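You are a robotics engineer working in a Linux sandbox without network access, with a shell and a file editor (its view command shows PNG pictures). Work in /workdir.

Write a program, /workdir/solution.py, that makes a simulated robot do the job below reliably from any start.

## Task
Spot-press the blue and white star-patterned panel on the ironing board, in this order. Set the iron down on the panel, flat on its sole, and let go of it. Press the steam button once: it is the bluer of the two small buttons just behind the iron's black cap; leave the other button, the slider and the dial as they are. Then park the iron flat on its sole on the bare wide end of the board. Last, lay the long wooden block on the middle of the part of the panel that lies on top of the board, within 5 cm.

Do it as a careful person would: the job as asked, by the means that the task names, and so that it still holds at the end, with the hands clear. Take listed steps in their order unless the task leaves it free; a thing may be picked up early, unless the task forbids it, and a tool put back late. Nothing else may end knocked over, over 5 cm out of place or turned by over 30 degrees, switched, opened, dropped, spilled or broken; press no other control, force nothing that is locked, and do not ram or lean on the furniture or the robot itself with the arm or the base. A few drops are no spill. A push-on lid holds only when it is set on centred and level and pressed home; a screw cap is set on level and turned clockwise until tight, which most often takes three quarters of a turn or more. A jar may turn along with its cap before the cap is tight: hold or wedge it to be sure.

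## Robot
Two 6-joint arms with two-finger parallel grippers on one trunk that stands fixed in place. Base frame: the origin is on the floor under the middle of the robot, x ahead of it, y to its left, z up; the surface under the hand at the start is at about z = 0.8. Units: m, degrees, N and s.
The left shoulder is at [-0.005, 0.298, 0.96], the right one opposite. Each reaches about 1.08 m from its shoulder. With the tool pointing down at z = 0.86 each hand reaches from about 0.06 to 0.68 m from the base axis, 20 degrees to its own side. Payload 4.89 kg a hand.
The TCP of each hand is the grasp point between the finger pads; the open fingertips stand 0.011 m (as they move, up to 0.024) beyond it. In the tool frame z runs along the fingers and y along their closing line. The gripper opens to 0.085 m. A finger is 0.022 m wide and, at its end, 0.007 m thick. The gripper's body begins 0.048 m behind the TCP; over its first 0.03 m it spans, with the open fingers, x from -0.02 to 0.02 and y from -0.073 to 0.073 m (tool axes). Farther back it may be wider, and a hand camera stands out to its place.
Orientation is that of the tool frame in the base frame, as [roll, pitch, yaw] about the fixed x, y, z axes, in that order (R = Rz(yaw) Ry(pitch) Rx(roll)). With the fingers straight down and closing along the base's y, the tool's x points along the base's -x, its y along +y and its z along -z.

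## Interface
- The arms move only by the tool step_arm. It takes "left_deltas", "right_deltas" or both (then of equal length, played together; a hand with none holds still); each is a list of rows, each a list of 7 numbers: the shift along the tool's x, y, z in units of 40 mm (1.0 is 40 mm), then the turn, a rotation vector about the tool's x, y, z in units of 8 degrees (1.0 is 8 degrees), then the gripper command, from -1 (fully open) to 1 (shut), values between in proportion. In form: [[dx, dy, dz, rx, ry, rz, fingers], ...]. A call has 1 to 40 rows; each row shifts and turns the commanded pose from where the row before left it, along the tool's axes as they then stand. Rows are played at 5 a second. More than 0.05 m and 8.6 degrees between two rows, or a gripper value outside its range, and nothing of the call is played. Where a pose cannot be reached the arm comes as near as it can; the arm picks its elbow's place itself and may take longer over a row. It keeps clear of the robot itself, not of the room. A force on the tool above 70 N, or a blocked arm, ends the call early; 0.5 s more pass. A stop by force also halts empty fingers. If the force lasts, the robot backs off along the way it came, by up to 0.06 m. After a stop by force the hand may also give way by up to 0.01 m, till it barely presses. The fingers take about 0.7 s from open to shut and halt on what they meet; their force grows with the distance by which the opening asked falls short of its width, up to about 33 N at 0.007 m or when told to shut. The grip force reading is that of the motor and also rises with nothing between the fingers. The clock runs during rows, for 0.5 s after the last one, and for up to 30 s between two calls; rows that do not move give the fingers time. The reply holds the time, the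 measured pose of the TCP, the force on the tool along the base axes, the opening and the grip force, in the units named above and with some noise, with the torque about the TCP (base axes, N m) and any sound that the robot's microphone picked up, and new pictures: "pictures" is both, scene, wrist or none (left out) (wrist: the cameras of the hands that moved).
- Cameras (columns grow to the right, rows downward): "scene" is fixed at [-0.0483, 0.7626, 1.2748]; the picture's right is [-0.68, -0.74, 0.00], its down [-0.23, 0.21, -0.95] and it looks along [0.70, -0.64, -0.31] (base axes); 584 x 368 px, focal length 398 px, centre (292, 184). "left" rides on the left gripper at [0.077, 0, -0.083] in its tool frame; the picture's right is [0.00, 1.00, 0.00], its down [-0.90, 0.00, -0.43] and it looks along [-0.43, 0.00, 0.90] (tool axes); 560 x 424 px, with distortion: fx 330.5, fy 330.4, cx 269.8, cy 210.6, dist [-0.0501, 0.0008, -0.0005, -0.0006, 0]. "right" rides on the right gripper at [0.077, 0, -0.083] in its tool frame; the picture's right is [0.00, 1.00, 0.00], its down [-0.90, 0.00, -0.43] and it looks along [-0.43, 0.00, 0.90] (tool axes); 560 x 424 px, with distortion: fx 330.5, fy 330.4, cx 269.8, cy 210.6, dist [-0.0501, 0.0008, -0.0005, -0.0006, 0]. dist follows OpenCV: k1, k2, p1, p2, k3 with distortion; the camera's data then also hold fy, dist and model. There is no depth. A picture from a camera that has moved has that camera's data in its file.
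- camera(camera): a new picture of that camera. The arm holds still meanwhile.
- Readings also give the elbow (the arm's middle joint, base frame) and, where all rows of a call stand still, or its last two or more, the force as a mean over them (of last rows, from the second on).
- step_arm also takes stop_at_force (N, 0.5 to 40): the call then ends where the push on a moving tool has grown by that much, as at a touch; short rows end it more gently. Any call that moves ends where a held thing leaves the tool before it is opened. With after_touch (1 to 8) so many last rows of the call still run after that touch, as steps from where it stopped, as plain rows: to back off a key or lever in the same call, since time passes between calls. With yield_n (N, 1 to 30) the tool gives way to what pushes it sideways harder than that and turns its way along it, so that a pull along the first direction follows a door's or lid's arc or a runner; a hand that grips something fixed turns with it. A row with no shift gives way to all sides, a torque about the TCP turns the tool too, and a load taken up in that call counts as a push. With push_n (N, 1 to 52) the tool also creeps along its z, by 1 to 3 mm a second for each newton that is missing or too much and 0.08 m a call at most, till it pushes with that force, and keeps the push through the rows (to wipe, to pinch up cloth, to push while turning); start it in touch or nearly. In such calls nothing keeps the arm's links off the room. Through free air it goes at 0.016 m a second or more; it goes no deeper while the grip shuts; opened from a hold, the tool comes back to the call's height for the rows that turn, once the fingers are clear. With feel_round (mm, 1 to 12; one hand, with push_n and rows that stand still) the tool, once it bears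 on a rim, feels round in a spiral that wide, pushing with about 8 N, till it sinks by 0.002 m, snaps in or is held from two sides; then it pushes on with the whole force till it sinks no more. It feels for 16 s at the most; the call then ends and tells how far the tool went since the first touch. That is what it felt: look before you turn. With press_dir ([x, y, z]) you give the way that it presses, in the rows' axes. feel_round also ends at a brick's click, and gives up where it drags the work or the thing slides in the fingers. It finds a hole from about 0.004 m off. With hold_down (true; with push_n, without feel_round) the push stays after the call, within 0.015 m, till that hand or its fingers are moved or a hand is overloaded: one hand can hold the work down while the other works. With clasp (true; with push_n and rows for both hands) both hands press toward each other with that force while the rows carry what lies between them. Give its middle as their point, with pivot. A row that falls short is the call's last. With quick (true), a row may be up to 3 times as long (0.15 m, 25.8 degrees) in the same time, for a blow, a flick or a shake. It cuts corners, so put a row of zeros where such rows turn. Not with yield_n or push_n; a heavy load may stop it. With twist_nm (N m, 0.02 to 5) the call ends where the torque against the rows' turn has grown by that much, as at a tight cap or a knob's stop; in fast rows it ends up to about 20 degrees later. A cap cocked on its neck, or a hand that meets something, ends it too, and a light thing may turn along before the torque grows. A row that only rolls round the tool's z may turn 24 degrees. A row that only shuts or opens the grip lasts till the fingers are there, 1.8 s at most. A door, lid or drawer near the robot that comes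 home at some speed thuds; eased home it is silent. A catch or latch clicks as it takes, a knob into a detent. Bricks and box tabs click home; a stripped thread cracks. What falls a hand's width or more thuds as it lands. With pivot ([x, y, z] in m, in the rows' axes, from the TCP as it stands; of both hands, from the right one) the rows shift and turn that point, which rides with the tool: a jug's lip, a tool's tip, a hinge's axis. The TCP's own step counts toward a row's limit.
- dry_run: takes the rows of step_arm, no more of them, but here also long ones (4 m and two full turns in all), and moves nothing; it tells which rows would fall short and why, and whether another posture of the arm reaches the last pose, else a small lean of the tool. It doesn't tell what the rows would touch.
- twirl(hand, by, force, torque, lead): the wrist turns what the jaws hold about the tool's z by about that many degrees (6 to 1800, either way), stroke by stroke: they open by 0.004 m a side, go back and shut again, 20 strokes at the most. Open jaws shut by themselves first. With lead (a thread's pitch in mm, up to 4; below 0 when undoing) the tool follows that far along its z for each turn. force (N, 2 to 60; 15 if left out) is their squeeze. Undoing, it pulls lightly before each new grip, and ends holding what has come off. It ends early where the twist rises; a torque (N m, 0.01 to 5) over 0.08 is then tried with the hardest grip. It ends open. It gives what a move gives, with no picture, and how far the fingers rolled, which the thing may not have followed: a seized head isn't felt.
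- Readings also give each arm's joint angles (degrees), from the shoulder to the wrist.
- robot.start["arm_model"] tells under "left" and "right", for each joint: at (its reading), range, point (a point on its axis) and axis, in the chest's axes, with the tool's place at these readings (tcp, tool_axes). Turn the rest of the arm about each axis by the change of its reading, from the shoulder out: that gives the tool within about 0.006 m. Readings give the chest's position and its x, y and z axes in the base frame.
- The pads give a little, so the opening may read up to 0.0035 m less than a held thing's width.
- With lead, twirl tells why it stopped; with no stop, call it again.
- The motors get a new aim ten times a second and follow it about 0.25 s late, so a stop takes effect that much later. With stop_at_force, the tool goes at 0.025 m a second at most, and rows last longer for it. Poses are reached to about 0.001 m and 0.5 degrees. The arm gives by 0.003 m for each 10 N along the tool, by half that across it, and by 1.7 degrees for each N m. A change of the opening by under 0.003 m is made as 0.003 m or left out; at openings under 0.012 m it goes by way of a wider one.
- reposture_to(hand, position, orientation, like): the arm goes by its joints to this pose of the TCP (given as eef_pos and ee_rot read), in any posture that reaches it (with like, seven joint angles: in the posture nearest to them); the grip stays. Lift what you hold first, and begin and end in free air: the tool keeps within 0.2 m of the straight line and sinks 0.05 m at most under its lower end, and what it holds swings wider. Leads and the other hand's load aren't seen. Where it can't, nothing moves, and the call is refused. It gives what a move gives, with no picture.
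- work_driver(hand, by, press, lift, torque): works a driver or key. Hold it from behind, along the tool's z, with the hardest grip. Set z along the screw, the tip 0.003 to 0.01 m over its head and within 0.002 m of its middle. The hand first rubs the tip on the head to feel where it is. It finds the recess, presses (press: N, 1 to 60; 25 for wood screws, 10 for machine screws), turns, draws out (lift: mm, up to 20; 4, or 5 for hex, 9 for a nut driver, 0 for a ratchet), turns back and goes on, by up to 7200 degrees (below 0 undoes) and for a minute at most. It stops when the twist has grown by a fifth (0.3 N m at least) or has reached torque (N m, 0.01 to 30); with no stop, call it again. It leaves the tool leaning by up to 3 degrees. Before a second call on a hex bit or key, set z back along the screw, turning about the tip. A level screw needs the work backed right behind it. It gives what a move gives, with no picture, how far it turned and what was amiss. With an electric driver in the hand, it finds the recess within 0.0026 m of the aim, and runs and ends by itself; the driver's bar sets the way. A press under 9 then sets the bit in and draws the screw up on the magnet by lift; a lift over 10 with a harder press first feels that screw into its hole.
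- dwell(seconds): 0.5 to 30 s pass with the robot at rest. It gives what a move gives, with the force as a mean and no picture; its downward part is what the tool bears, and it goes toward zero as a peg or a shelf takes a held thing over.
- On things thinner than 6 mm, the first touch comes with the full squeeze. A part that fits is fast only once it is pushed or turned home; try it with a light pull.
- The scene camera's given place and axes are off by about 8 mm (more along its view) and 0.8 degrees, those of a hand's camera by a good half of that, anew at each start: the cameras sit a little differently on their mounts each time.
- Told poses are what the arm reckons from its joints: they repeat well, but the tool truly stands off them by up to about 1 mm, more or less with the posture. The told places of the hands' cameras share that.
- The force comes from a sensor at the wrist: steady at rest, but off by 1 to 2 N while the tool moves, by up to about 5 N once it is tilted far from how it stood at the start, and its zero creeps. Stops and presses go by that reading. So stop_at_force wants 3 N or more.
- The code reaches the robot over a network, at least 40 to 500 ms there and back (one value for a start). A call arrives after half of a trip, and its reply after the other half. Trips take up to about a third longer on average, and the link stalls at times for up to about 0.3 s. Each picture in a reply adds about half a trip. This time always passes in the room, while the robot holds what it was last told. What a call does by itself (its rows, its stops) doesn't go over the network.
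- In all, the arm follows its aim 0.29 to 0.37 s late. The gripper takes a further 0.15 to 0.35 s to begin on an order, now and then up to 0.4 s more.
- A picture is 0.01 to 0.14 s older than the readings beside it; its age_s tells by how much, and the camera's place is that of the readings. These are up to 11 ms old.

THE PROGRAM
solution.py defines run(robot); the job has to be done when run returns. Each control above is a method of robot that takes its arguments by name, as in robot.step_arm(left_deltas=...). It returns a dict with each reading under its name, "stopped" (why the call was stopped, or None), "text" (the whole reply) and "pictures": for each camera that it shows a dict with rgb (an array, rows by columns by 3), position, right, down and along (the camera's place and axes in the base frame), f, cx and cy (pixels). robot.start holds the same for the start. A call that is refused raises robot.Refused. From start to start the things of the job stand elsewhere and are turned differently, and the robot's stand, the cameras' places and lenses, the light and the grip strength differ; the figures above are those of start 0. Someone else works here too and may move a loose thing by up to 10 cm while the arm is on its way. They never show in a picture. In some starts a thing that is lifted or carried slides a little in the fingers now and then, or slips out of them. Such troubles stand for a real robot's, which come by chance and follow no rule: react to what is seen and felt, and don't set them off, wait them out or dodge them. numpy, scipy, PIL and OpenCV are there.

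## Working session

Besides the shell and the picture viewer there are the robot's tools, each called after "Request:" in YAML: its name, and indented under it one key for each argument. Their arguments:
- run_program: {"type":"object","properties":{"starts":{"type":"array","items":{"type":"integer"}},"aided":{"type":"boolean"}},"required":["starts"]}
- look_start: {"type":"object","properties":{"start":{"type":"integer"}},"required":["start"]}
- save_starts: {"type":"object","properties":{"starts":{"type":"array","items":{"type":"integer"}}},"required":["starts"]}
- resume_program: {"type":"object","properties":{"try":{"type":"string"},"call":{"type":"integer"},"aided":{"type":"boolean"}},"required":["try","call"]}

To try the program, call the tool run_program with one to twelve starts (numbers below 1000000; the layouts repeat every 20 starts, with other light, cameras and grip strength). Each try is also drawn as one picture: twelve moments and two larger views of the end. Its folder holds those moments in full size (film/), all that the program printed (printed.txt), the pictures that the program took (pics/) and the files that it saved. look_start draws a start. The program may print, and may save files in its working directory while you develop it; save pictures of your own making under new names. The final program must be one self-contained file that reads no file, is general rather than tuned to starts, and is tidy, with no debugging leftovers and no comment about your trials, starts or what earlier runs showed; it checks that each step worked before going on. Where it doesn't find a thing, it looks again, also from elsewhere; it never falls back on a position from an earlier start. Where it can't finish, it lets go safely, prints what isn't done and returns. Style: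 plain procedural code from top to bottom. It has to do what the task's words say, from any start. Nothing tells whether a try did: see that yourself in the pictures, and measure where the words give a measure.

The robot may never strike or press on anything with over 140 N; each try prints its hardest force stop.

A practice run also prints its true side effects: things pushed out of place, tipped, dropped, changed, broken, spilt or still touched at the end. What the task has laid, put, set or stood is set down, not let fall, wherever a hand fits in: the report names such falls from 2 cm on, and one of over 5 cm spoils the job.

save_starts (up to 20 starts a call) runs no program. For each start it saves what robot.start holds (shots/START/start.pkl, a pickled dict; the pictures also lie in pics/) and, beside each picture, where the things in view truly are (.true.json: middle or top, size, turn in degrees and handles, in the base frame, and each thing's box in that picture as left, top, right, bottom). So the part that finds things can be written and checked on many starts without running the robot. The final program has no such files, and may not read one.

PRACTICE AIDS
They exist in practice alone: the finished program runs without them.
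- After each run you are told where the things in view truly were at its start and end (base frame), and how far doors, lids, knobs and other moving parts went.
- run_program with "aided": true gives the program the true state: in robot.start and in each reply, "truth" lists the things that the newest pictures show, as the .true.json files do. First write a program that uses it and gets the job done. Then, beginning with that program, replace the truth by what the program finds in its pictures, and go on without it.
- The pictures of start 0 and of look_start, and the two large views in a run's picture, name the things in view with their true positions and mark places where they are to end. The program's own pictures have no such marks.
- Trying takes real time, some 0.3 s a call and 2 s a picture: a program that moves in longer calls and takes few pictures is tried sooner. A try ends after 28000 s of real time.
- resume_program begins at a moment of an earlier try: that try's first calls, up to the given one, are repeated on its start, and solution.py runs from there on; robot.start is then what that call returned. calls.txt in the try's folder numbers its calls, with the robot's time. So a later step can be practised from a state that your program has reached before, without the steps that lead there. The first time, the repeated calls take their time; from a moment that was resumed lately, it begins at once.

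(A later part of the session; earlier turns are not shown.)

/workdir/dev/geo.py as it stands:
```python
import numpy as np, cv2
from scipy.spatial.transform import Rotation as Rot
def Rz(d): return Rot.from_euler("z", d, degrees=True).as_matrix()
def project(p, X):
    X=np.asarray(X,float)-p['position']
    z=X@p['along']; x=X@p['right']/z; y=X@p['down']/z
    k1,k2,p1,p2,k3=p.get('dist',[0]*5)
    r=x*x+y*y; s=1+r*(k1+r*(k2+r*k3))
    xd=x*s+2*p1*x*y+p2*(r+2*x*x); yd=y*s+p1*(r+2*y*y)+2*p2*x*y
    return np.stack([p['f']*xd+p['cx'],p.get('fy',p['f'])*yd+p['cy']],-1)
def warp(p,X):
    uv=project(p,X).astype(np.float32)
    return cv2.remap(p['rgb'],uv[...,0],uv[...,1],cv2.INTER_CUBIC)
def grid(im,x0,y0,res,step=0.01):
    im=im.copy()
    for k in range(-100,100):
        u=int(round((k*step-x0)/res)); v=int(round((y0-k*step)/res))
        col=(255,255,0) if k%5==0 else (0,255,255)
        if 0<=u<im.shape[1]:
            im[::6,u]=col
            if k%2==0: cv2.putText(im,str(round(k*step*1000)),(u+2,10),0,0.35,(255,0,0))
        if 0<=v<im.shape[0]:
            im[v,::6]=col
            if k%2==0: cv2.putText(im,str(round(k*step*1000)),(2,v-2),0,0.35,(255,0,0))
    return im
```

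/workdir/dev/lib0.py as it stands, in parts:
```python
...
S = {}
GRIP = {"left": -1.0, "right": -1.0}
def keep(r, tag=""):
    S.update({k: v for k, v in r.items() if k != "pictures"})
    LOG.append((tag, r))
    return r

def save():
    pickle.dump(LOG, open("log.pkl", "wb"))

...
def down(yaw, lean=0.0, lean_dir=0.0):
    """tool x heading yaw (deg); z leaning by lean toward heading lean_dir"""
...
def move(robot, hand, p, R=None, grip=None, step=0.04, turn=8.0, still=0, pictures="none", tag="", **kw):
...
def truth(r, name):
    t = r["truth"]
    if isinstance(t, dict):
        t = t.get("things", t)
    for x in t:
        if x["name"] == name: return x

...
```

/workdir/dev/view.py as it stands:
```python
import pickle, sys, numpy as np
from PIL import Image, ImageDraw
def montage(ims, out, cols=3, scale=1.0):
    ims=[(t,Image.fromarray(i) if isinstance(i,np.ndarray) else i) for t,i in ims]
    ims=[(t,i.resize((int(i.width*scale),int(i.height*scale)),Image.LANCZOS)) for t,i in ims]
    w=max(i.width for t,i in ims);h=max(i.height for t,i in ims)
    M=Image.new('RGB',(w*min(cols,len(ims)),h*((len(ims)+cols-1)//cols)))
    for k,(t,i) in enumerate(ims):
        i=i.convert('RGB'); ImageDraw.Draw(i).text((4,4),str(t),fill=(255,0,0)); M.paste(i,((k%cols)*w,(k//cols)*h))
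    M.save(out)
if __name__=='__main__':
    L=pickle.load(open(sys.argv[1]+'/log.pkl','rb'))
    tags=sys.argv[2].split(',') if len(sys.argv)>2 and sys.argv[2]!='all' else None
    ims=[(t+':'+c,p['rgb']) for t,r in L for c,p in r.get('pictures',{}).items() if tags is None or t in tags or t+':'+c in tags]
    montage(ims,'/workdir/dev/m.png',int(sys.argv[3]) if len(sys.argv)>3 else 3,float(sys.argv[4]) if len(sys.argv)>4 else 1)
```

View /workdir/dev/m.png

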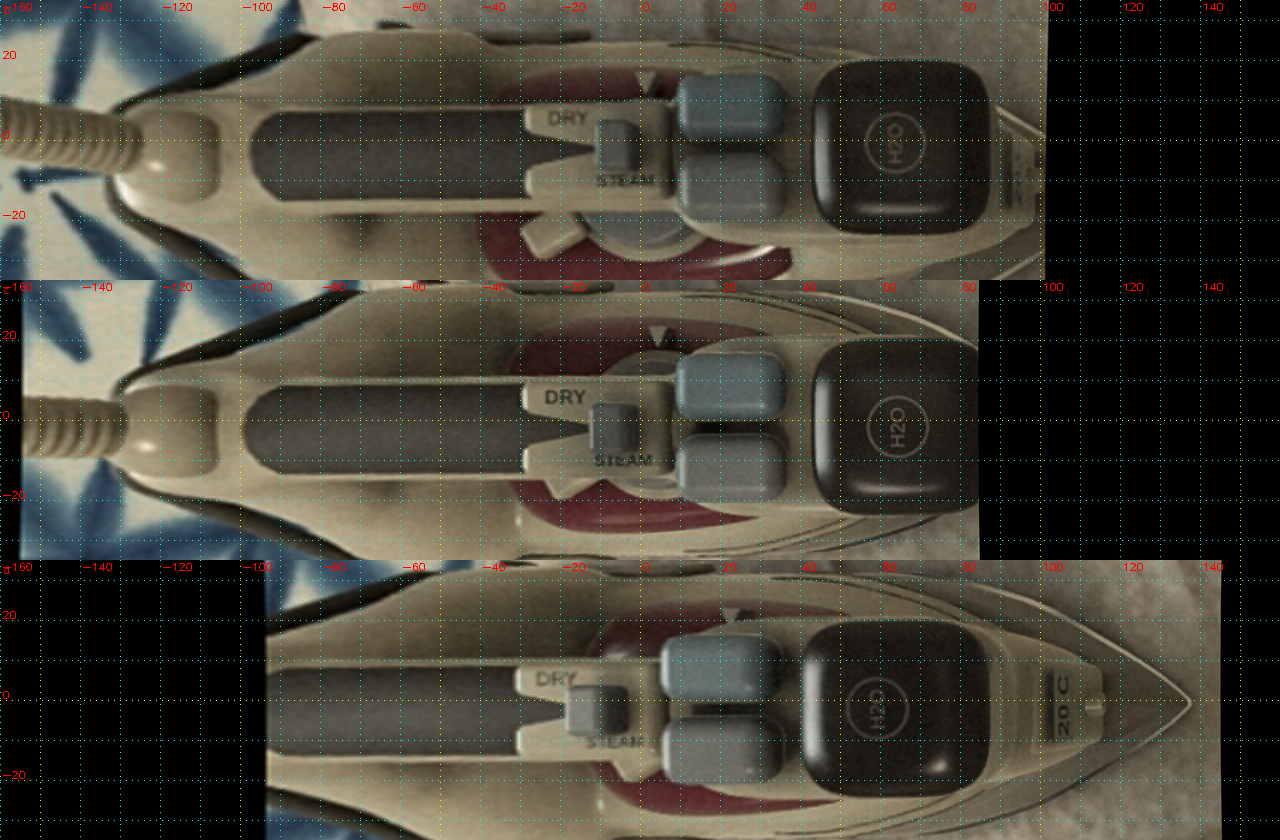

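View /workdir/dev/m2.png

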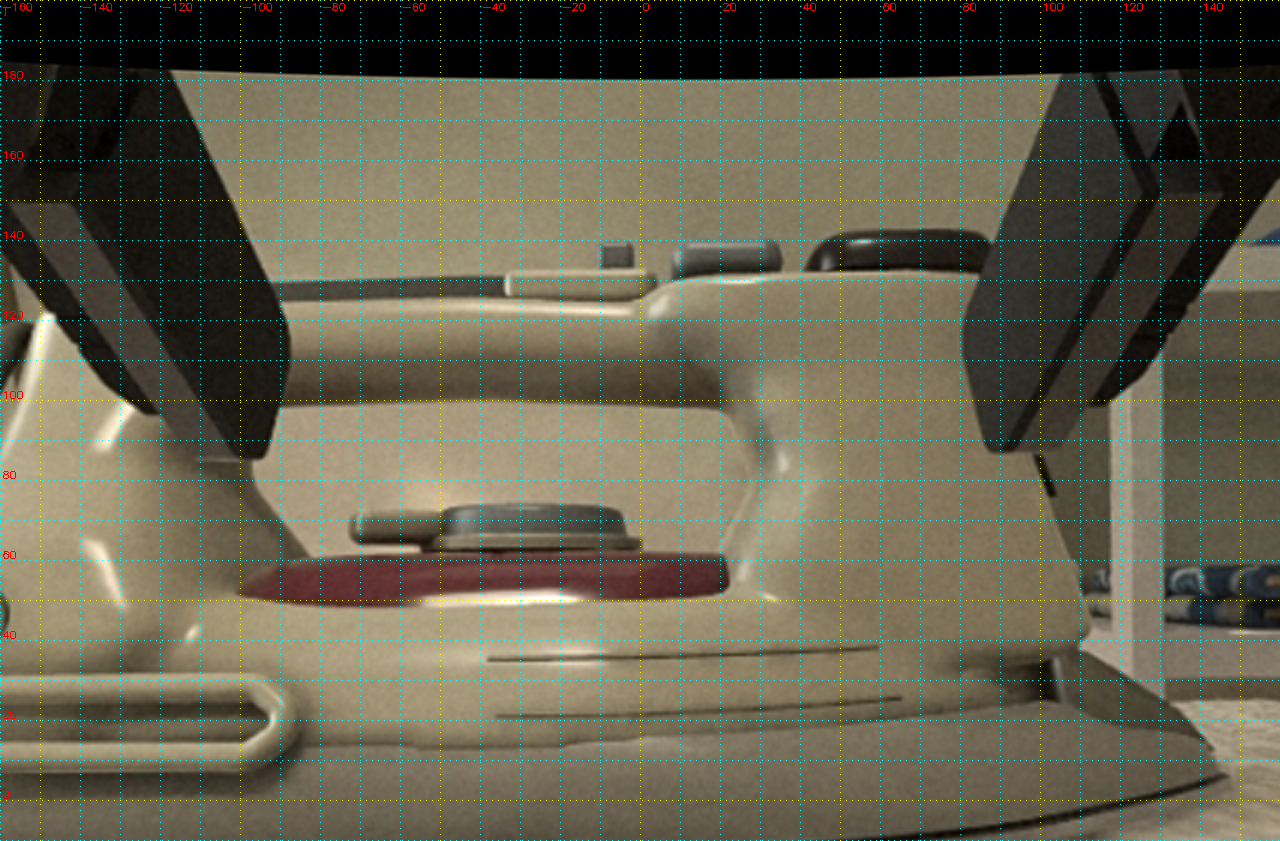

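```bash
cd /workdir/dev; python3 -c "
import pickle, json, numpy as np
from geo import *
from view import montage
res=0.0012
acc=[]
for s in range(20):
    r=pickle.load(open(f'../shots/{s}/start.pkl','rb'))
    T={t['name']:t for t in json.load(open(f'../shots/{s}/pics/000_scene.true.json'))['things']}
    c=np.array(T['ironing board']['top']);R=Rz(-80.5)
    x,y=np.meshgrid(np.arange(-0.7,0.9,res),np.arange(0.3,-0.3,-res))
    X=np.stack([x,y,0*x],-1)@R.T+c
    for cam in ['scene','left','right']:
        im=warp(r['pictures'][cam],X).astype(np.float32)
        im[im.max(-1)<35]=np.nan
        if cam!='scene' or r['pictures'][cam]['position'][0]>1: acc.append(im[:,:,:].astype(np.float16))
m=np.nan_to_num(np.nanmedian(np.array(acc),0)).astype(np.uint8)
for k in range(-7,9):
    u=int((k*0.1+0.7)/res); m[::5,u]=(255,255,0); cv2.putText(m,str(k*10),(u+2,12),0,0.4,(255,0,0))
for k in range(-2,3):
    v=int((0.3-k*0.1)/res); m[v,::5]=(255,255,0); cv2.putText(m,str(k*10),(2,v-2),0,0.4,(255,0,0))
for d in [(0.017,-0.008),(-0.085,0.41)]:
    q=R.T@np.array([*d,0]); print(q); cv2.circle(m,(int((q[0]+0.7)/res),int((0.3-q[1])/res)),4,(0,255,0),-1)
montage([('',m)],'m.png',1)
" 2>&1 | grep -v Warn
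python3 -c "
import pickle, numpy as np
r=pickle.load(open('/workdir/shots/0/start.pkl','rb'))
for h in ['left','right']:
    m=r['arm_model'][h];P=np.array(m['point']);A=np.array(m['axis'])
    n=A[1]
    f=lambda v: v-n*(v@n)
    print(h,np.linalg.norm(f(P[3]-P[1])),np.linalg.norm(f(P[4]-P[3])),(P[5]-P[0])@n,np.linalg.norm(P[6]-P[5]),np.array(m['tcp'])-P[6], (P[6]-P[5])@A[5])
"
```

```text
[0.01069609 0.01544647 0.        ]
[-0.41840614 -0.01616476  0.        ]
left 0.4250321892047813 0.3919934946147528 -0.13398857999999997 0.14150462889955226 [ 0.      0.     -0.1421] 0.10009317999999998
right 0.42498322739224403 0.39197970551388117 0.13402607 0.1413807271165345 [ 1.000e-04  1.000e-04 -1.421e-01] -0.09996406999999997
```

View /workdir/dev/m.png

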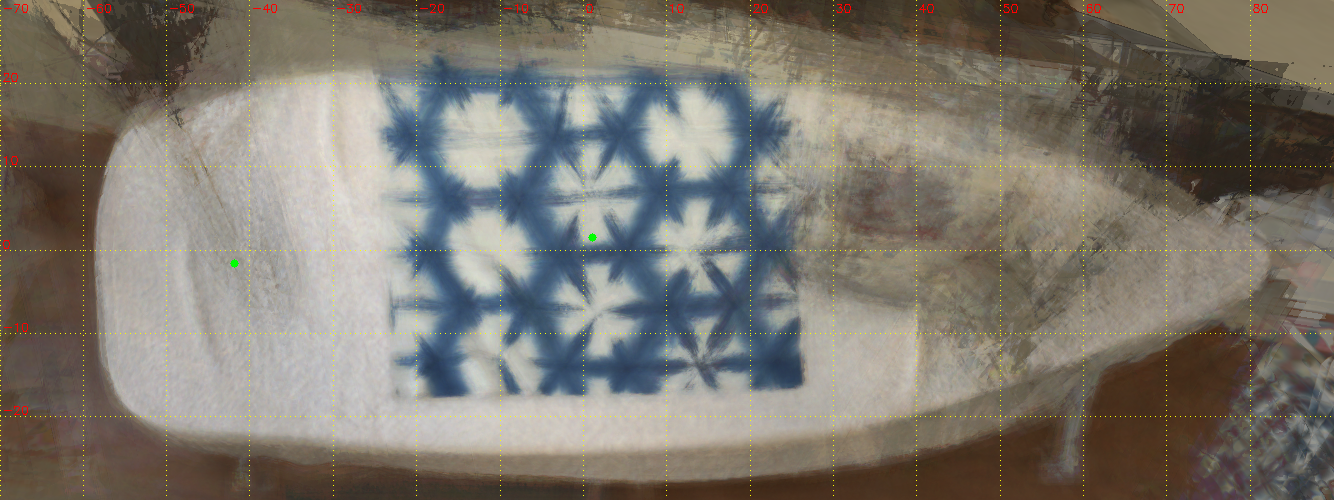

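```bash
cd /workdir/dev; cat >> lib0.py <<'EOF'

def stretch(hand, p, R):
    side = 1 if hand == "left" else -1
    w = np.array(p) - 0.2421 * R[:, 2] - np.array([0.06, 0.42 * side, 0.96])
    r = np.hypot(w[0], w[1])
    a = np.arctan2(w[1], w[0]) + side * np.arcsin(min(1, 0.134 / r))
    n = np.array([-np.sin(a), np.cos(a), 0])
    out = np.cross(R[:, 2], n); out /= np.linalg.norm(out)
    w = w - 0.1 * out
    return np.linalg.norm(w - n * (w @ n))

def lean_for(hand, pts, yaw, lean_dir, limit=0.80):
    for lean in range(0, 50, 1):
        if all(stretch(hand, p, down(yaw, lean, lean_dir)) < limit for p in pts): break
    return lean

def hold(robot, hand, grip, n=1, pictures="none", tag=""):
    GRIP[hand] = grip
    r = keep(robot.step_arm(**{hand + "_deltas": [[0,0,0,0,0,0,grip]] * n}, pictures=pictures), tag)
    print(tag, hand, "t", S["clock"], S[hand+"_eef_pos"], S[hand+"_ee_rot"], "F", S[hand + "_force"], S.get(hand+"_mean force"), "T", S[hand + "_ft_torque"], "open", S[hand + "_opening"], S[hand+"_finger_force"], "stop", r["stopped"])
    return r

def show(r, *names):
    for n in names:
        t = truth(r, n)
        if t: print("     ", n, {k: t[k] for k in ("centre", "yaw", "tilt", "foot_top_z", "now") if k in t})
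    extra = [l for l in r["text"].split("\n") if not l.startswith(("left", "right", "chest", "clock"))]
    if extra: print("      text:", extra)
EOF
cat > e2.py <<'EOF'

def carry(robot, hand, r, goal, gyaw):
    it = truth(r, "steam iron")
    c = np.array(it["centre"]); c[2] = 0.9; yaw = it["yaw"]
    W = lambda *v: c + Rz(yaw) @ np.array(v)
    g = np.array([-0.043, 0, 0.112])
    G = W(*g); E = goal + Rz(gyaw) @ g
    up = np.array([0, 0, 1.0])
    lean = max(lean_for(hand, [G + 0.015 * up], yaw, yaw + 90), lean_for(hand, [E + 0.015 * up], gyaw, gyaw + 90))
    R = down(yaw, lean, yaw + 90)
    print("lean", lean)
    move(robot, hand, G - 0.16 * R[:, 2] + 0.02*up, R, grip=-0.4, tag="above")
    r = move(robot, hand, G - 0.07 * R[:, 2], R, grip=-0.4, tag="hover", pictures="wrist", still=2)
    show(r, "steam iron")
    move(robot, hand, G, R, step=0.015, tag="in", stop_at_force=8)
    hold(robot, hand, -0.4, 3, tag="tare")
    r = hold(robot, hand, 1, 1, pictures="wrist", tag="shut"); show(r, "steam iron")
    r = hold(robot, hand, 1, 3, tag="shut"); show(r, "steam iron")
    r = move(robot, hand, G + 0.018 * up, R, step=0.006, tag="lift", still=3, pictures="both"); show(r, "steam iron")
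    r = hold(robot, hand, 1, 3, tag="wait"); show(r, "steam iron")
    R2 = Rz(gyaw - yaw) @ R
    r = move(robot, hand, E + 0.015 * up, R2, step=0.02, tag="carry", still=3, pictures="both"); show(r, "steam iron")
    r = move(robot, hand, E - 0.005 * up, R2, step=0.003, tag="lower", stop_at_force=8); show(r, "steam iron")
    r = hold(robot, hand, 1, 3, tag="wait"); show(r, "steam iron")
    r = hold(robot, hand, -0.4, 1, tag="open"); show(r, "steam iron")
    r = move(robot, hand, E - 0.07 * R2[:, 2], R2, step=0.02, tag="out", pictures="wrist"); show(r, "steam iron")
    return r

def run(robot):
    r = keep(robot.start, "start")
    b = truth(r, "ironing board"); B = np.array(b["top"])
    wide = np.array(truth(r, "ironing board wide end")["top"])
    try:
        r = carry(robot, "right", r, B + Rz(-80.5) @ np.array([0.03, -0.06, 0]), -80.5)
        it = truth(r, "steam iron")
        c = np.array(it["centre"]); c[2] = 0.9; yaw = it["yaw"]
        W = lambda *v: c + Rz(yaw) @ np.array(v)
        tip = W(0.022, 0.012, 0.132)
        lean = lean_for("right", [tip + [0, 0, 0.06]], yaw, yaw + 90)
        R = down(yaw, lean, yaw + 90); print("lean", lean)
        top = tip - 0.024 * R[:, 2]
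        move(robot, "right", top + [0, 0, 0.03], R, grip=1, still=4, tag="over", pictures="wrist")
        for k in np.arange(0.004, -0.0141, -0.001):
            r = move(robot, "right", top + [0, 0, k], R, still=2, tag="p%.3f" % k)
            show(r, "steam burst button")
            if S["right_force"][2] > 35 or S["right_force"][2] < -35: break
        r = move(robot, "right", top + [0, 0, 0.05], R, still=2, tag="off", pictures="both"); show(r, "steam burst button", "steam iron")
        move(robot, "right", [0.55, -0.35, 1.2], down(-120), grip=-1, tag="away")
        r = carry(robot, "left", r, wide, -80.5)
        move(robot, "left", [0.5, 0.35, 1.2], down(-120), grip=-1, tag="away", pictures="both")
    finally:
        save()
EOF
cat lib0.py e2.py > ../solution.py
```

```text
(no output)
```

Request:
run_program:
  starts: [9]
  aided: true

```text
start 9: the program ran to its end; ended at 98 s after 49 calls; force stops 3, the hardest at 92 N; side effects: none; picture: runs/003_start9/film.png
truly, at the start (base frame, m): steam iron middle [0.964, -0.402, 0.993], turned -82.0 degrees; ironing board top [0.835, 0.03, 0.9], turned -81.0 degrees; steam burst button middle [0.977, -0.423, 1.026], slid to -0.0 (shut 0.0, open 0.005); ironing board wide end top [0.75, 0.44, 0.9], turned -81.0 degrees; wooden clapper middle [0.327, -0.1, 0.822], turned 14.0 degrees
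truly, at the end (base frame, m): steam iron middle [0.751, 0.44, 0.993], turned -80.0 degrees; ironing board top [0.835, 0.03, 0.9], turned -81.0 degrees; steam burst button middle [0.764, 0.42, 1.026], slid to -0.0 (shut 0.0, open 0.005); wooden clapper middle [0.327, -0.1, 0.822], turned 14.0 degrees; iron filler cap middle [0.762, 0.378, 1.027], turned -80.0 degrees; heat dial middle [0.745, 0.467, 0.965], turned to 0.0 degrees (shut 0.0, open 120.0)
truly, parts that move: steam burst button slides from 0 (shut) to 5 (open) mm: -0 at the start, -0 to 5 on the way, -0 at the end; steam slider slides from 0 (shut) to 12 (open) mm: 12 at the start, 12 to 12 on the way, 12 at the end; spray button slides from 0 (shut) to 5 (open) mm: -0 at the start, -0 to 0.1 on the way, -0 at the end; heat dial turns from 0 (shut) to 120 (open) degrees: 0 at the start, 0 to 0 on the way, 0 at the end; water mist bottle trigger turns from 0 (shut) to 20 (open) degrees: -0 at the start, -0 to -0 on the way, -0 at the end
 so far: 3, the hardest at 92 N']
lift left t 80.5 err [ 0.8 -0.5 -1.4] rot 0.3 F [-0.2, 0.2, -15.0] T [-0.08, -0.07, -0.09] open 0.0292 36.2 stop None
      steam iron {'centre': [0.789, -0.011, 1.011], 'yaw': -81.0, 'tilt': 0, 'foot_top_z': [0.917, 1.105]}
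      text: ['stops so far: 3, the hardest at 92 N']
wait left t 82.0 [0.7821, 0.031, 1.0287] [-179.9, -0.2, -81.2] F [0.0, -0.1, -15.2] [-0.11, 0.12, -15.09] T [-0.04, -0.05, -0.09] open 0.0292 35.6 stop None
      steam iron {'centre': [0.789, -0.011, 1.011], 'yaw': -81.0, 'tilt': 0, 'foot_top_z': [0.917, 1.105]}
      text: ['stops so far: 3, the hardest at 92 N']
carry left t 88.0 err [0.2 0.5 2. ] rot 0.33 F [0.3, -0.6, -15.6] T [0.02, 0.0, -0.07] open 0.0292 35.8 stop None
      steam iron {'centre': [0.75, 0.441, 1.011], 'yaw': -80.0, 'tilt': 0, 'foot_top_z': [0.917, 1.105]}
      text: ['stops so far: 3, the hardest at 92 N']
lower left t 90.7 err [ 0.8 -0.2  4.4] rot 0.3 F [-0.6, 0.8, -14.8] T [-0.06, -0.12, -0.04] open 0.0292 36.0 stop stopped in row 8 (left hand): the force on the tool changed by as much as was asked; the commanded pose now lies on the row's line, as far along as the tool got
      steam iron {'centre': [0.751, 0.44, 0.993], 'yaw': -80.0, 'tilt': 0, 'foot_top_z': [0.9, 1.087]}
      text: ['stops so far: 3, the hardest at 92 N', "stopped in row 8 (left hand): the force on the tool changed by as much as was asked; the commanded pose now lies on the row's line, as far along as the tool got"]
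wait left t 92.1 [0.7439, 0.4822, 1.0114] [-179.8, 0.2, -80.5] F [-0.8, 0.7, -15.7] [-0.53, 0.76, -15.18] T [-0.11, -0.13, -0.04] open 0.0292 35.9 stop None
      steam iron {'centre': [0.751, 0.44, 0.994], 'yaw': -80.0, 'tilt': 0, 'foot_top_z': [0.9, 1.087]}
      text: ['stops so far: 3, the hardest at 92 N']
open left t 93.4 [0.743, 0.482, 1.0119] [-179.8, 0.2, -80.5] F [-0.5, 0.5, -0.2] [-0.29, 0.75, -3.57] T [-0.06, -0.07, -0.01] open 0.0596 0.2 stop None
      steam iron {'centre': [0.751, 0.44, 0.993], 'yaw': -80.0, 'tilt': 0, 'foot_top_z': [0.9, 1.087]}
      text: ['stops so far: 3, the hardest at 92 N']
out left t 95.0 err [-0.1 -0.1 -0.2] rot 0.22 F [-0.5, 0.5, -0.7] T [-0.06, -0.09, 0.01] open 0.0596 0.1 stop None
      steam iron {'centre': [0.751, 0.44, 0.993], 'yaw': -80.0, 'tilt': 0, 'foot_top_z': [0.9, 1.087]}
      text: ['stops so far: 3, the hardest at 92 N']
away left t 97.5 err [0.6 0.3 0. ] rot 0.32 F [-0.1, 0.0, -0.5] T [0.0, -0.03, -0.01] open 0.0851 0.1 stop None
```

```bash
cd /workdir/runs/003_start9; cat printed.txt | grep -v "stops so far: ., the hardest at .* N'\]$" | sed -e "s/the commanded pose now lies.*//" -e "s/'centre'://; s/foot_top_z//" | cut -c1-260 | head -120
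```

```text
lean 11
above right t 3.4 err [-35.3   6.6   1.8] rot 7.65 F [-0.4, 0.4, -0.1] T [-0.07, -0.05, -0.03] open 0.0591 0.1 stop None
hover right t 5.4 err [ 0.5 -0.3  0.1] rot 0.2 F [-0.6, 0.7, 0.6] T [-0.14, -0.06, -0.03] open 0.0591 0.0 stop None
      steam iron { [0.964, -0.402, 0.993], 'yaw': -82.0, 'tilt': 0, '': [0.9, 1.087]}
in right t 9.0 err [ 0.2  0.6 -0.4] rot 0.32 F [-0.6, 0.8, 0.4] T [-0.14, -0.08, -0.03] open 0.0591 0.1 stop None
tare right t 10.4 [0.9582, -0.3589, 1.0117] [-169.1, 0.0, -82.3] F [-0.5, 1.0, 0.3] [-0.6, 0.87, 0.61] T [-0.15, -0.06, -0.04] open 0.0591 0.0 stop None
shut right t 12.6 [0.9581, -0.3589, 1.0118] [-169.0, -0.1, -82.3] F [-4.1, 0.5, 1.4] [-0.93, 0.77, 0.89] T [0.02, -0.37, 0.02] open 0.0292 35.3 stop None
      steam iron { [0.964, -0.402, 0.993], 'yaw': -82.0, 'tilt': 0, '': [0.9, 1.087]}
shut right t 14.0 [0.9581, -0.3589, 1.0117] [-169.0, -0.1, -82.3] F [-0.9, 0.6, 0.7] [-2.77, 0.65, 1.05] T [-0.06, -0.6, -0.04] open 0.0292 36.4 stop None
      steam iron { [0.964, -0.402, 0.993], 'yaw': -82.0, 'tilt': 0, '': [0.9, 1.087]}
lift right t 17.1 err [-0.1 -0.6  0.4] rot 0.1 F [0.6, 0.8, -15.2] T [-0.15, 0.06, -0.08] open 0.0292 35.7 stop None
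      steam iron { [0.964, -0.403, 1.012], 'yaw': -82.0, 'tilt': 0, '': [0.918, 1.106]}
wait right t 18.6 [0.9581, -0.3598, 1.0305] [-168.9, 0.1, -81.9] F [0.3, 0.9, -15.1] [0.35, 0.88, -15.06] T [-0.17, 0.03, -0.09] open 0.0292 35.4 stop None
      steam iron { [0.964, -0.403, 1.012], 'yaw': -82.0, 'tilt': 0, '': [0.918, 1.106]}
carry right t 24.4 err [-1.  -0.3 -0.2] rot 0.17 F [0.4, -0.2, -14.6] T [-0.04, 0.01, -0.12] open 0.0292 36.3 stop None
      steam iron { [0.78, -0.01, 1.008], 'yaw': -81.0, 'tilt': 0, '': [0.914, 1.102]}
lower right t 26.8 err [-0.2  0.8  5.9] rot 0.1 F [0.0, 0.3, -12.5] T [-0.18, -0.11, -0.1] open 0.0292 36.0 stop stopped in row 7 (right hand): the force on the tool changed by as much as was asked; 
      steam iron { [0.781, -0.01, 0.994], 'yaw': -81.0, 'tilt': 0, '': [0.901, 1.088]}
      text: ["stopped in row 7 (right hand): the force on the tool changed by as much as was asked; 
wait right t 28.2 [0.7738, 0.0332, 1.0128] [-169.0, 0.1, -80.5] F [0.0, 0.9, -12.7] [-0.25, 0.61, -13.13] T [-0.06, -0.06, -0.09] open 0.0292 36.0 stop None
      steam iron { [0.781, -0.01, 0.994], 'yaw': -81.0, 'tilt': 0, '': [0.901, 1.088]}
open right t 30.7 [0.7738, 0.033, 1.012] [-169.0, 0.2, -80.5] F [-0.9, 0.8, 0.3] [-0.53, 0.65, -1.56] T [-0.12, -0.12, -0.04] open 0.0596 0.0 stop None
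      steam iron { [0.781, -0.01, 0.994], 'yaw': -81.0, 'tilt': 0, '': [0.901, 1.088]}
out right t 32.2 err [-0.   0.8  0.2] rot 0.22 F [-0.8, 0.5, 0.1] T [-0.08, -0.11, -0.05] open 0.0596 0.1 stop None
      steam iron { [0.781, -0.01, 0.994], 'yaw': -81.0, 'tilt': 0, '': [0.901, 1.088]}
lean 4
over right t 34.3 err [-0.3 -0.5  0.3] rot 0.24 F [-0.5, 0.9, 0.4] T [-0.15, -0.05, -0.02] open 0.0 28.7 stop None
p0.004 right t 35.7 err [ 0.4  0.3 -0.4] rot 0.22 F [0.0, 0.4, 0.1] T [-0.06, 0.01, 0.0] open 0.0 28.7 stop None
      steam burst button { [0.795, -0.031, 1.027], 'now': -0.0}
p0.003 right t 37.1 err [0.5 0.1 0.6] rot 0.28 F [-0.5, 0.4, 0.4] T [-0.07, -0.07, -0.02] open 0.0 29.6 stop None
      steam burst button { [0.795, -0.031, 1.027], 'now': -0.0}
p0.002 right t 38.5 err [-0.2 -0.9 -0. ] rot 0.28 F [-0.3, 0.7, 0.6] T [-0.1, -0.04, -0.01] open 0.0 29.0 stop None
      steam burst button { [0.795, -0.031, 1.027], 'now': -0.0}
p0.001 right t 39.8 err [-0.5  0.5 -0.1] rot 0.22 F [-0.1, 0.6, 0.3] T [-0.1, -0.02, 0.0] open 0.0 28.5 stop None
      steam burst button { [0.795, -0.031, 1.027], 'now': -0.0}
p0.000 right t 41.3 err [0.1 0.2 0.2] rot 0.22 F [-0.4, 0.8, 1.5] T [-0.09, -0.01, -0.01] open 0.0 28.6 stop None
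      steam burst button { [0.795, -0.031, 1.027], 'now': -0.0}
p-0.001 right t 42.6 err [0.2 0.1 0.9] rot 0.52 F [0.1, 0.8, 3.2] T [-0.1, -0.03, 0.0] open 0.0 29.0 stop None
      steam burst button { [0.795, -0.031, 1.027], 'now': 0.0}
p-0.002 right t 44.0 err [ 0.2 -0.2  0.7] rot 0.51 F [-0.3, 0.9, 4.2] T [-0.13, -0.06, -0.03] open 0.0 28.4 stop None
      steam burst button { [0.795, -0.031, 1.025], 'now': 0.0012}
p-0.003 right t 45.4 err [ 0.1 -0.2  1. ] rot 0.32 F [0.2, 0.4, 4.9] T [-0.12, -0.03, 0.03] open 0.0 28.8 stop None
      steam burst button { [0.795, -0.031, 1.025], 'now': 0.0018}
p-0.004 right t 46.7 err [-0.2 -0.4  0.6] rot 0.14 F [1.3, -0.4, 6.8] T [-0.05, 0.03, -0.01] open 0.0 25.7 stop None
      steam burst button { [0.794, -0.031, 1.023], 'now': 0.0035}
      text: ['heard: click']
p-0.005 right t 48.1 err [ 0.5 -0.1  0.5] rot 0.14 F [0.9, -1.6, 7.6] T [-0.05, 0.14, 0.03] open 0.0 26.1 stop None
      steam burst button { [0.795, -0.031, 1.022], 'now': 0.0047}
p-0.006 right t 49.5 err [-0.  -0.3  1. ] rot 0.17 F [1.4, -1.0, 8.9] T [-0.08, 0.03, -0.01] open 0.0 25.6 stop None
      steam burst button { [0.794, -0.031, 1.022], 'now': 0.005}
p-0.007 right t 50.9 err [0.2 0.  2.1] rot 0.24 F [1.0, -1.8, 11.2] T [-0.13, -0.05, -0.06] open 0.0 25.8 stop None
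      steam burst button { [0.794, -0.03, 1.022], 'now': 0.005}
p-0.008 right t 52.4 err [-0.2  0.3  5.9] rot 0.66 F [-2.9, -0.7, 4.8] T [-0.08, -0.06, -0.02] open 0.0 26.2 stop stopped in row 3 (right hand): the force on the tool passed its limit at 79 N (the readings are from after the stop); the commanded pose is now th
      steam burst button { [0.796, -0.031, 1.025], 'now': 0.0022}
      text: ['stops so far: 1, the hardest at 79 N', 'stopped in row 3 (right hand): the force on the tool passed its limit at 79 N (the readings are from after the stop); the commanded pose is now the measured one']
p-0.009 right t 53.7 err [-0.1  0.2  3.6] rot 0.22 F [-2.2, 0.6, 9.4] T [-0.02, 0.06, 0.05] open 0.0 26.2 stop None
      steam burst button { [0.796, -0.031, 1.021], 'now': 0.005}
p-0.010 right t 55.1 err [ 0.9 -0.3  4.8] rot 0.22 F [0.0, 0.8, 18.7] T [-0.06, -0.02, -0.02] open 0.0 25.5 stop None
      steam burst button { [0.797, -0.031, 1.022], 'now': 0.005}
p-0.011 right t 56.5 err [0.6 0.1 5.7] rot 0.57 F [2.0, -0.6, 28.1] T [0.05, 0.03, -0.06] open 0.0 26.2 stop None
      steam burst button { [0.798, -0.031, 1.022], 'now': 0.005}
p-0.012 right t 57.6 err [-0.   0.3  8.3] rot 0.62 F [-2.6, 0.2, 6.2] T [-0.12, -0.04, -0.01] open 0.0 25.9 stop stopped in row 3 (right hand): the force on the tool passed its limit at 92 N (the readings are from after the stop); the commanded pose is now the
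      steam burst button { [0.799, -0.031, 1.023], 'now': 0.0036}
      text: ['stops so far: 2, the hardest at 92 N', 'stopped in row 3 (right hand): the force on the tool passed its limit at 92 N (the readings are from after the stop); the commanded pose is now the measured one']
p-0.013 right t 58.9 err [0.1 0.1 8. ] rot 0.62 F [-1.3, 0.7, 18.8] T [-0.04, 0.05, 0.04] open 0.0 26.1 stop None
      steam burst button { [0.8, -0.031, 1.022], 'now': 0.005}
p-0.014 right t 59.9 err [-0.3  0.2  9.2] rot 0.24 F [-4.0, -0.7, 6.8] T [-0.02, 0.1, 0.04] open 0.0 26.1 stop stopped in row 2 (right hand): the force on the tool passed its limit at 87 N (the readings are from after the stop); the commanded pose is now the m
      steam burst button { [0.801, -0.031, 1.022], 'now': 0.0048}
      text: ['stops so far: 3, the hardest at 92 N', 'stopped in row 2 (right hand): the force on the tool passed its limit at 87 N (the readings are from after the stop); the commanded pose is now the measured one']
off right t 61.5 err [ 1.2 -0.8 -1.3] rot 0.5 F [-0.3, 0.7, 0.1] T [-0.12, -0.02, -0.03] open 0.0 28.9 stop None
      steam burst button { [0.801, -0.031, 1.027], 'now': -0.0}
      steam iron { [0.788, -0.011, 0.994], 'yaw': -81.0, 'tilt': 0, '': [0.901, 1.088]}
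away right t 64.7 err [-0.7  1.7  1.6] rot 0.22 F [-0.4, 0.3, -0.2] T [-0.05, -0.04, -0.04] open 0.0849 0.1 stop None
lean 0
above left t 67.9 err [-45.7   7.6   4. ] rot 11.0 F [0.2, 0.1, -1.3] T [-0.02, 0.01, 0.0] open 0.0591 0.2 stop None
hover left t 69.9 err [-0.1  0.3  0.4] rot 0.17 F [-0.3, 0.6, -0.5] T [-0.09, -0.05, 0.01] open 0.0591 0.0 stop None
      steam iron { [0.788, -0.011, 0.994], 'yaw': -81.0, 'tilt': 0, '': [0.901, 1.088]}
in left t 73.5 err [-0.2  0.2  0.3] rot 0.17 F [-0.8, 0.2, 0.4] T [-0.01, -0.12, -0.01] open 0.0591 0.1 stop None
tare left t 74.9 [0.7811, 0.0317, 1.0123] [179.9, 0.1, -80.9] F [-0.9, 0.0, 0.5] [-0.83, 0.11, 0.5] T [0.01, -0.13, 0.0] open 0.0591 0.1 stop None
shut left t 77.1 [0.781, 0.0317, 1.0123] [180.0, 0.1, -80.9] F [-1.3, 0.2, 0.9] [-1.23, 0.08, 0.75] T [-0.03, -0.1, 0.01] open 0.0292 35.6 stop None
      steam iron { [0.788, -0.01, 0.994], 'yaw': -81.0, 'tilt': 0, '': [0.901, 1.088]}
shut left t 78.5 [0.781, 0.0317, 1.0123] [180.0, 0.1, -80.9] F [-1.3, 0.1, 0.7] [-1.4, 0.04, 0.88] T [-0.01, -0.11, 0.01] open 0.0292 36.1 stop None
      steam iron { [0.788, -0.01, 0.994], 'yaw': -81.0, 'tilt': 0, '': [0.901, 1.088]}
lift left t 80.5 err [ 0.8 -0.5 -1.4] rot 0.3 F [-0.2, 0.2, -15.0] T [-0.08, -0.07, -0.09] open 0.0292 36.2 stop None
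      steam iron { [0.789, -0.011, 1.011], 'yaw': -81.0, 'tilt': 0, '': [0.917, 1.105]}
wait left t 82.0 [0.7821, 0.031, 1.0287] [-179.9, -0.2, -81.2] F [0.0, -0.1, -15.2] [-0.11, 0.12, -15.09] T [-0.04, -0.05, -0.09] open 0.0292 35.6 stop None
      steam iron { [0.789, -0.011, 1.011], 'yaw': -81.0, 'tilt': 0, '': [0.917, 1.105]}
carry left t 88.0 err [0.2 0.5 2. ] rot 0.33 F [0.3, -0.6, -15.6] T [0.02, 0.0, -0.07] open 0.0292 35.8 stop None
      steam iron { [0.75, 0.441, 1.011], 'yaw': -80.0, 'tilt': 0, '': [0.917, 1.105]}
lower left t 90.7 err [ 0.8 -0.2  4.4] rot 0.3 F [-0.6, 0.8, -14.8] T [-0.06, -0.12, -0.04] open 0.0292 36.0 stop stopped in row 8 (left hand): the force on the tool changed by as much as was asked; 
      steam iron { [0.751, 0.44, 0.993], 'yaw': -80.0, 'tilt': 0, '': [0.9, 1.087]}
      text: ['stops so far: 3, the hardest at 92 N', "stopped in row 8 (left hand): the force on the tool changed by as much as was asked; 
wait left t 92.1 [0.7439, 0.4822, 1.0114] [-179.8, 0.2, -80.5] F [-0.8, 0.7, -15.7] [-0.53, 0.76, -15.18] T [-0.11, -0.13, -0.04] open 0.0292 35.9 stop None
      steam iron { [0.751, 0.44, 0.994], 'yaw': -80.0, 'tilt': 0, '': [0.9, 1.087]}
open left t 93.4 [0.743, 0.482, 1.0119] [-179.8, 0.2, -80.5] F [-0.5, 0.5, -0.2] [-0.29, 0.75, -3.57] T [-0.06, -0.07, -0.01] open 0.0596 0.2 stop None
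      steam iron { [0.751, 0.44, 0.993], 'yaw': -80.0, 'tilt': 0, '': [0.9, 1.087]}
out left t 95.0 err [-0.1 -0.1 -0.2] rot 0.22 F [-0.5, 0.5, -0.7] T [-0.06, -0.09, 0.01] open 0.0596 0.1 stop None
      steam iron { [0.751, 0.44, 0.993], 'yaw': -80.0, 'tilt': 0, '': [0.9, 1.087]}
away left t 97.5 err [0.6 0.3 0. ] rot 0.32 F [-0.1, 0.0, -0.5] T [0.0, -0.03, -0.01] open 0.0851 0.1 stop None
```

View /workdir/runs/003_start9/film.png

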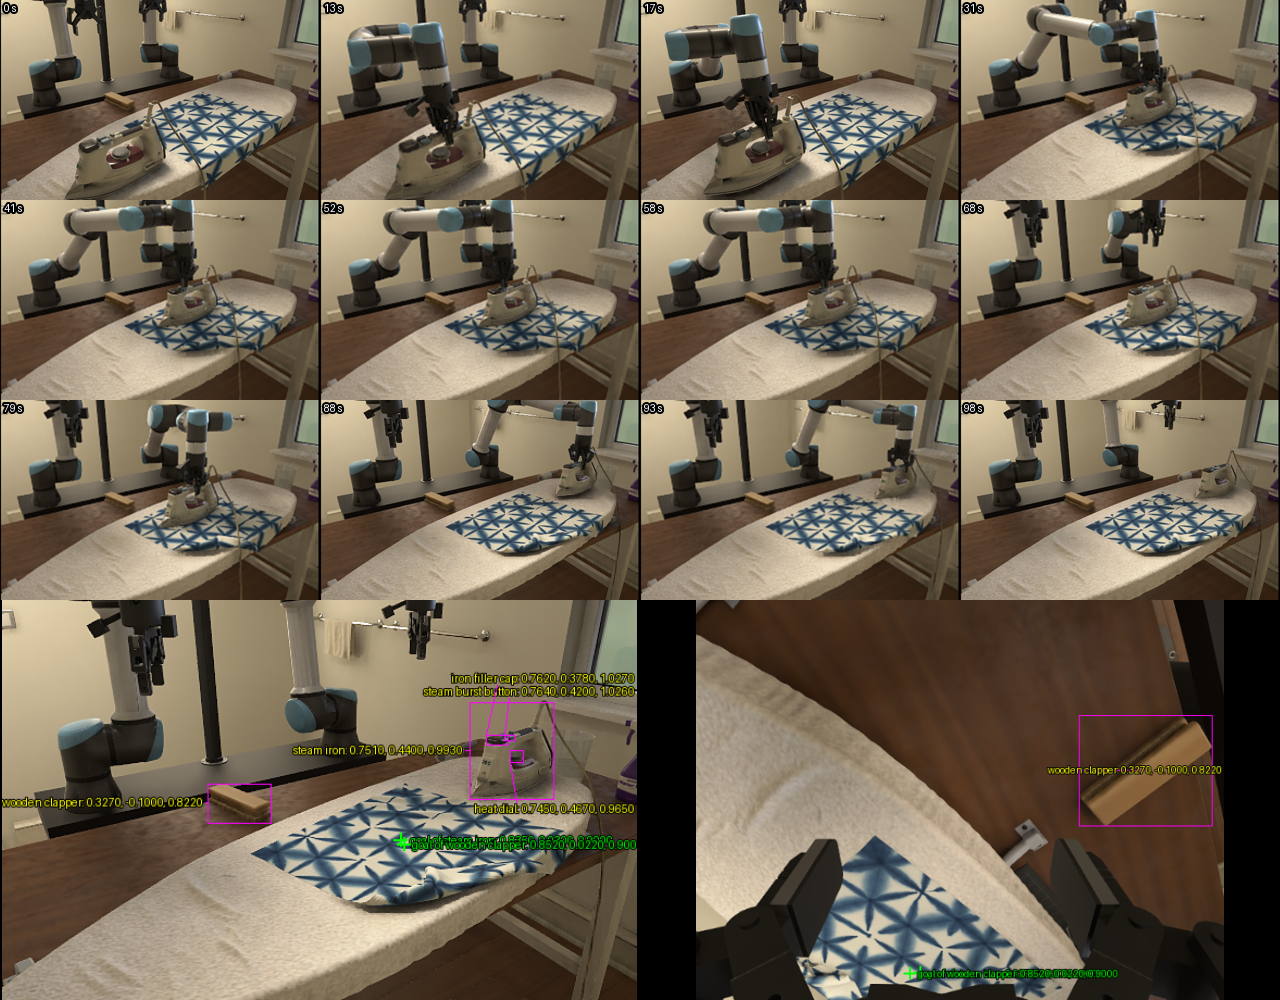

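```bash
cd /workdir/dev; python3 view.py ../runs/003_start9 lift,carry,away 3; python3 -c "
import pickle
L=pickle.load(open('../runs/003_start9/log.pkl','rb'))
print([(t,list(r.get('pictures',{}))) for t,r in L if r.get('pictures')])"
```

```text
[('start', ['scene', 'right', 'left']), ('hover', ['right']), ('shut', ['right']), ('lift', ['scene', 'right']), ('carry', ['scene', 'right']), ('out', ['right']), ('over', ['right']), ('off', ['scene', 'right']), ('hover', ['left']), ('shut', ['left']), ('lift', ['scene', 'left']), ('carry', ['scene', 'left']), ('out', ['left']), ('away', ['scene', 'left'])]
```

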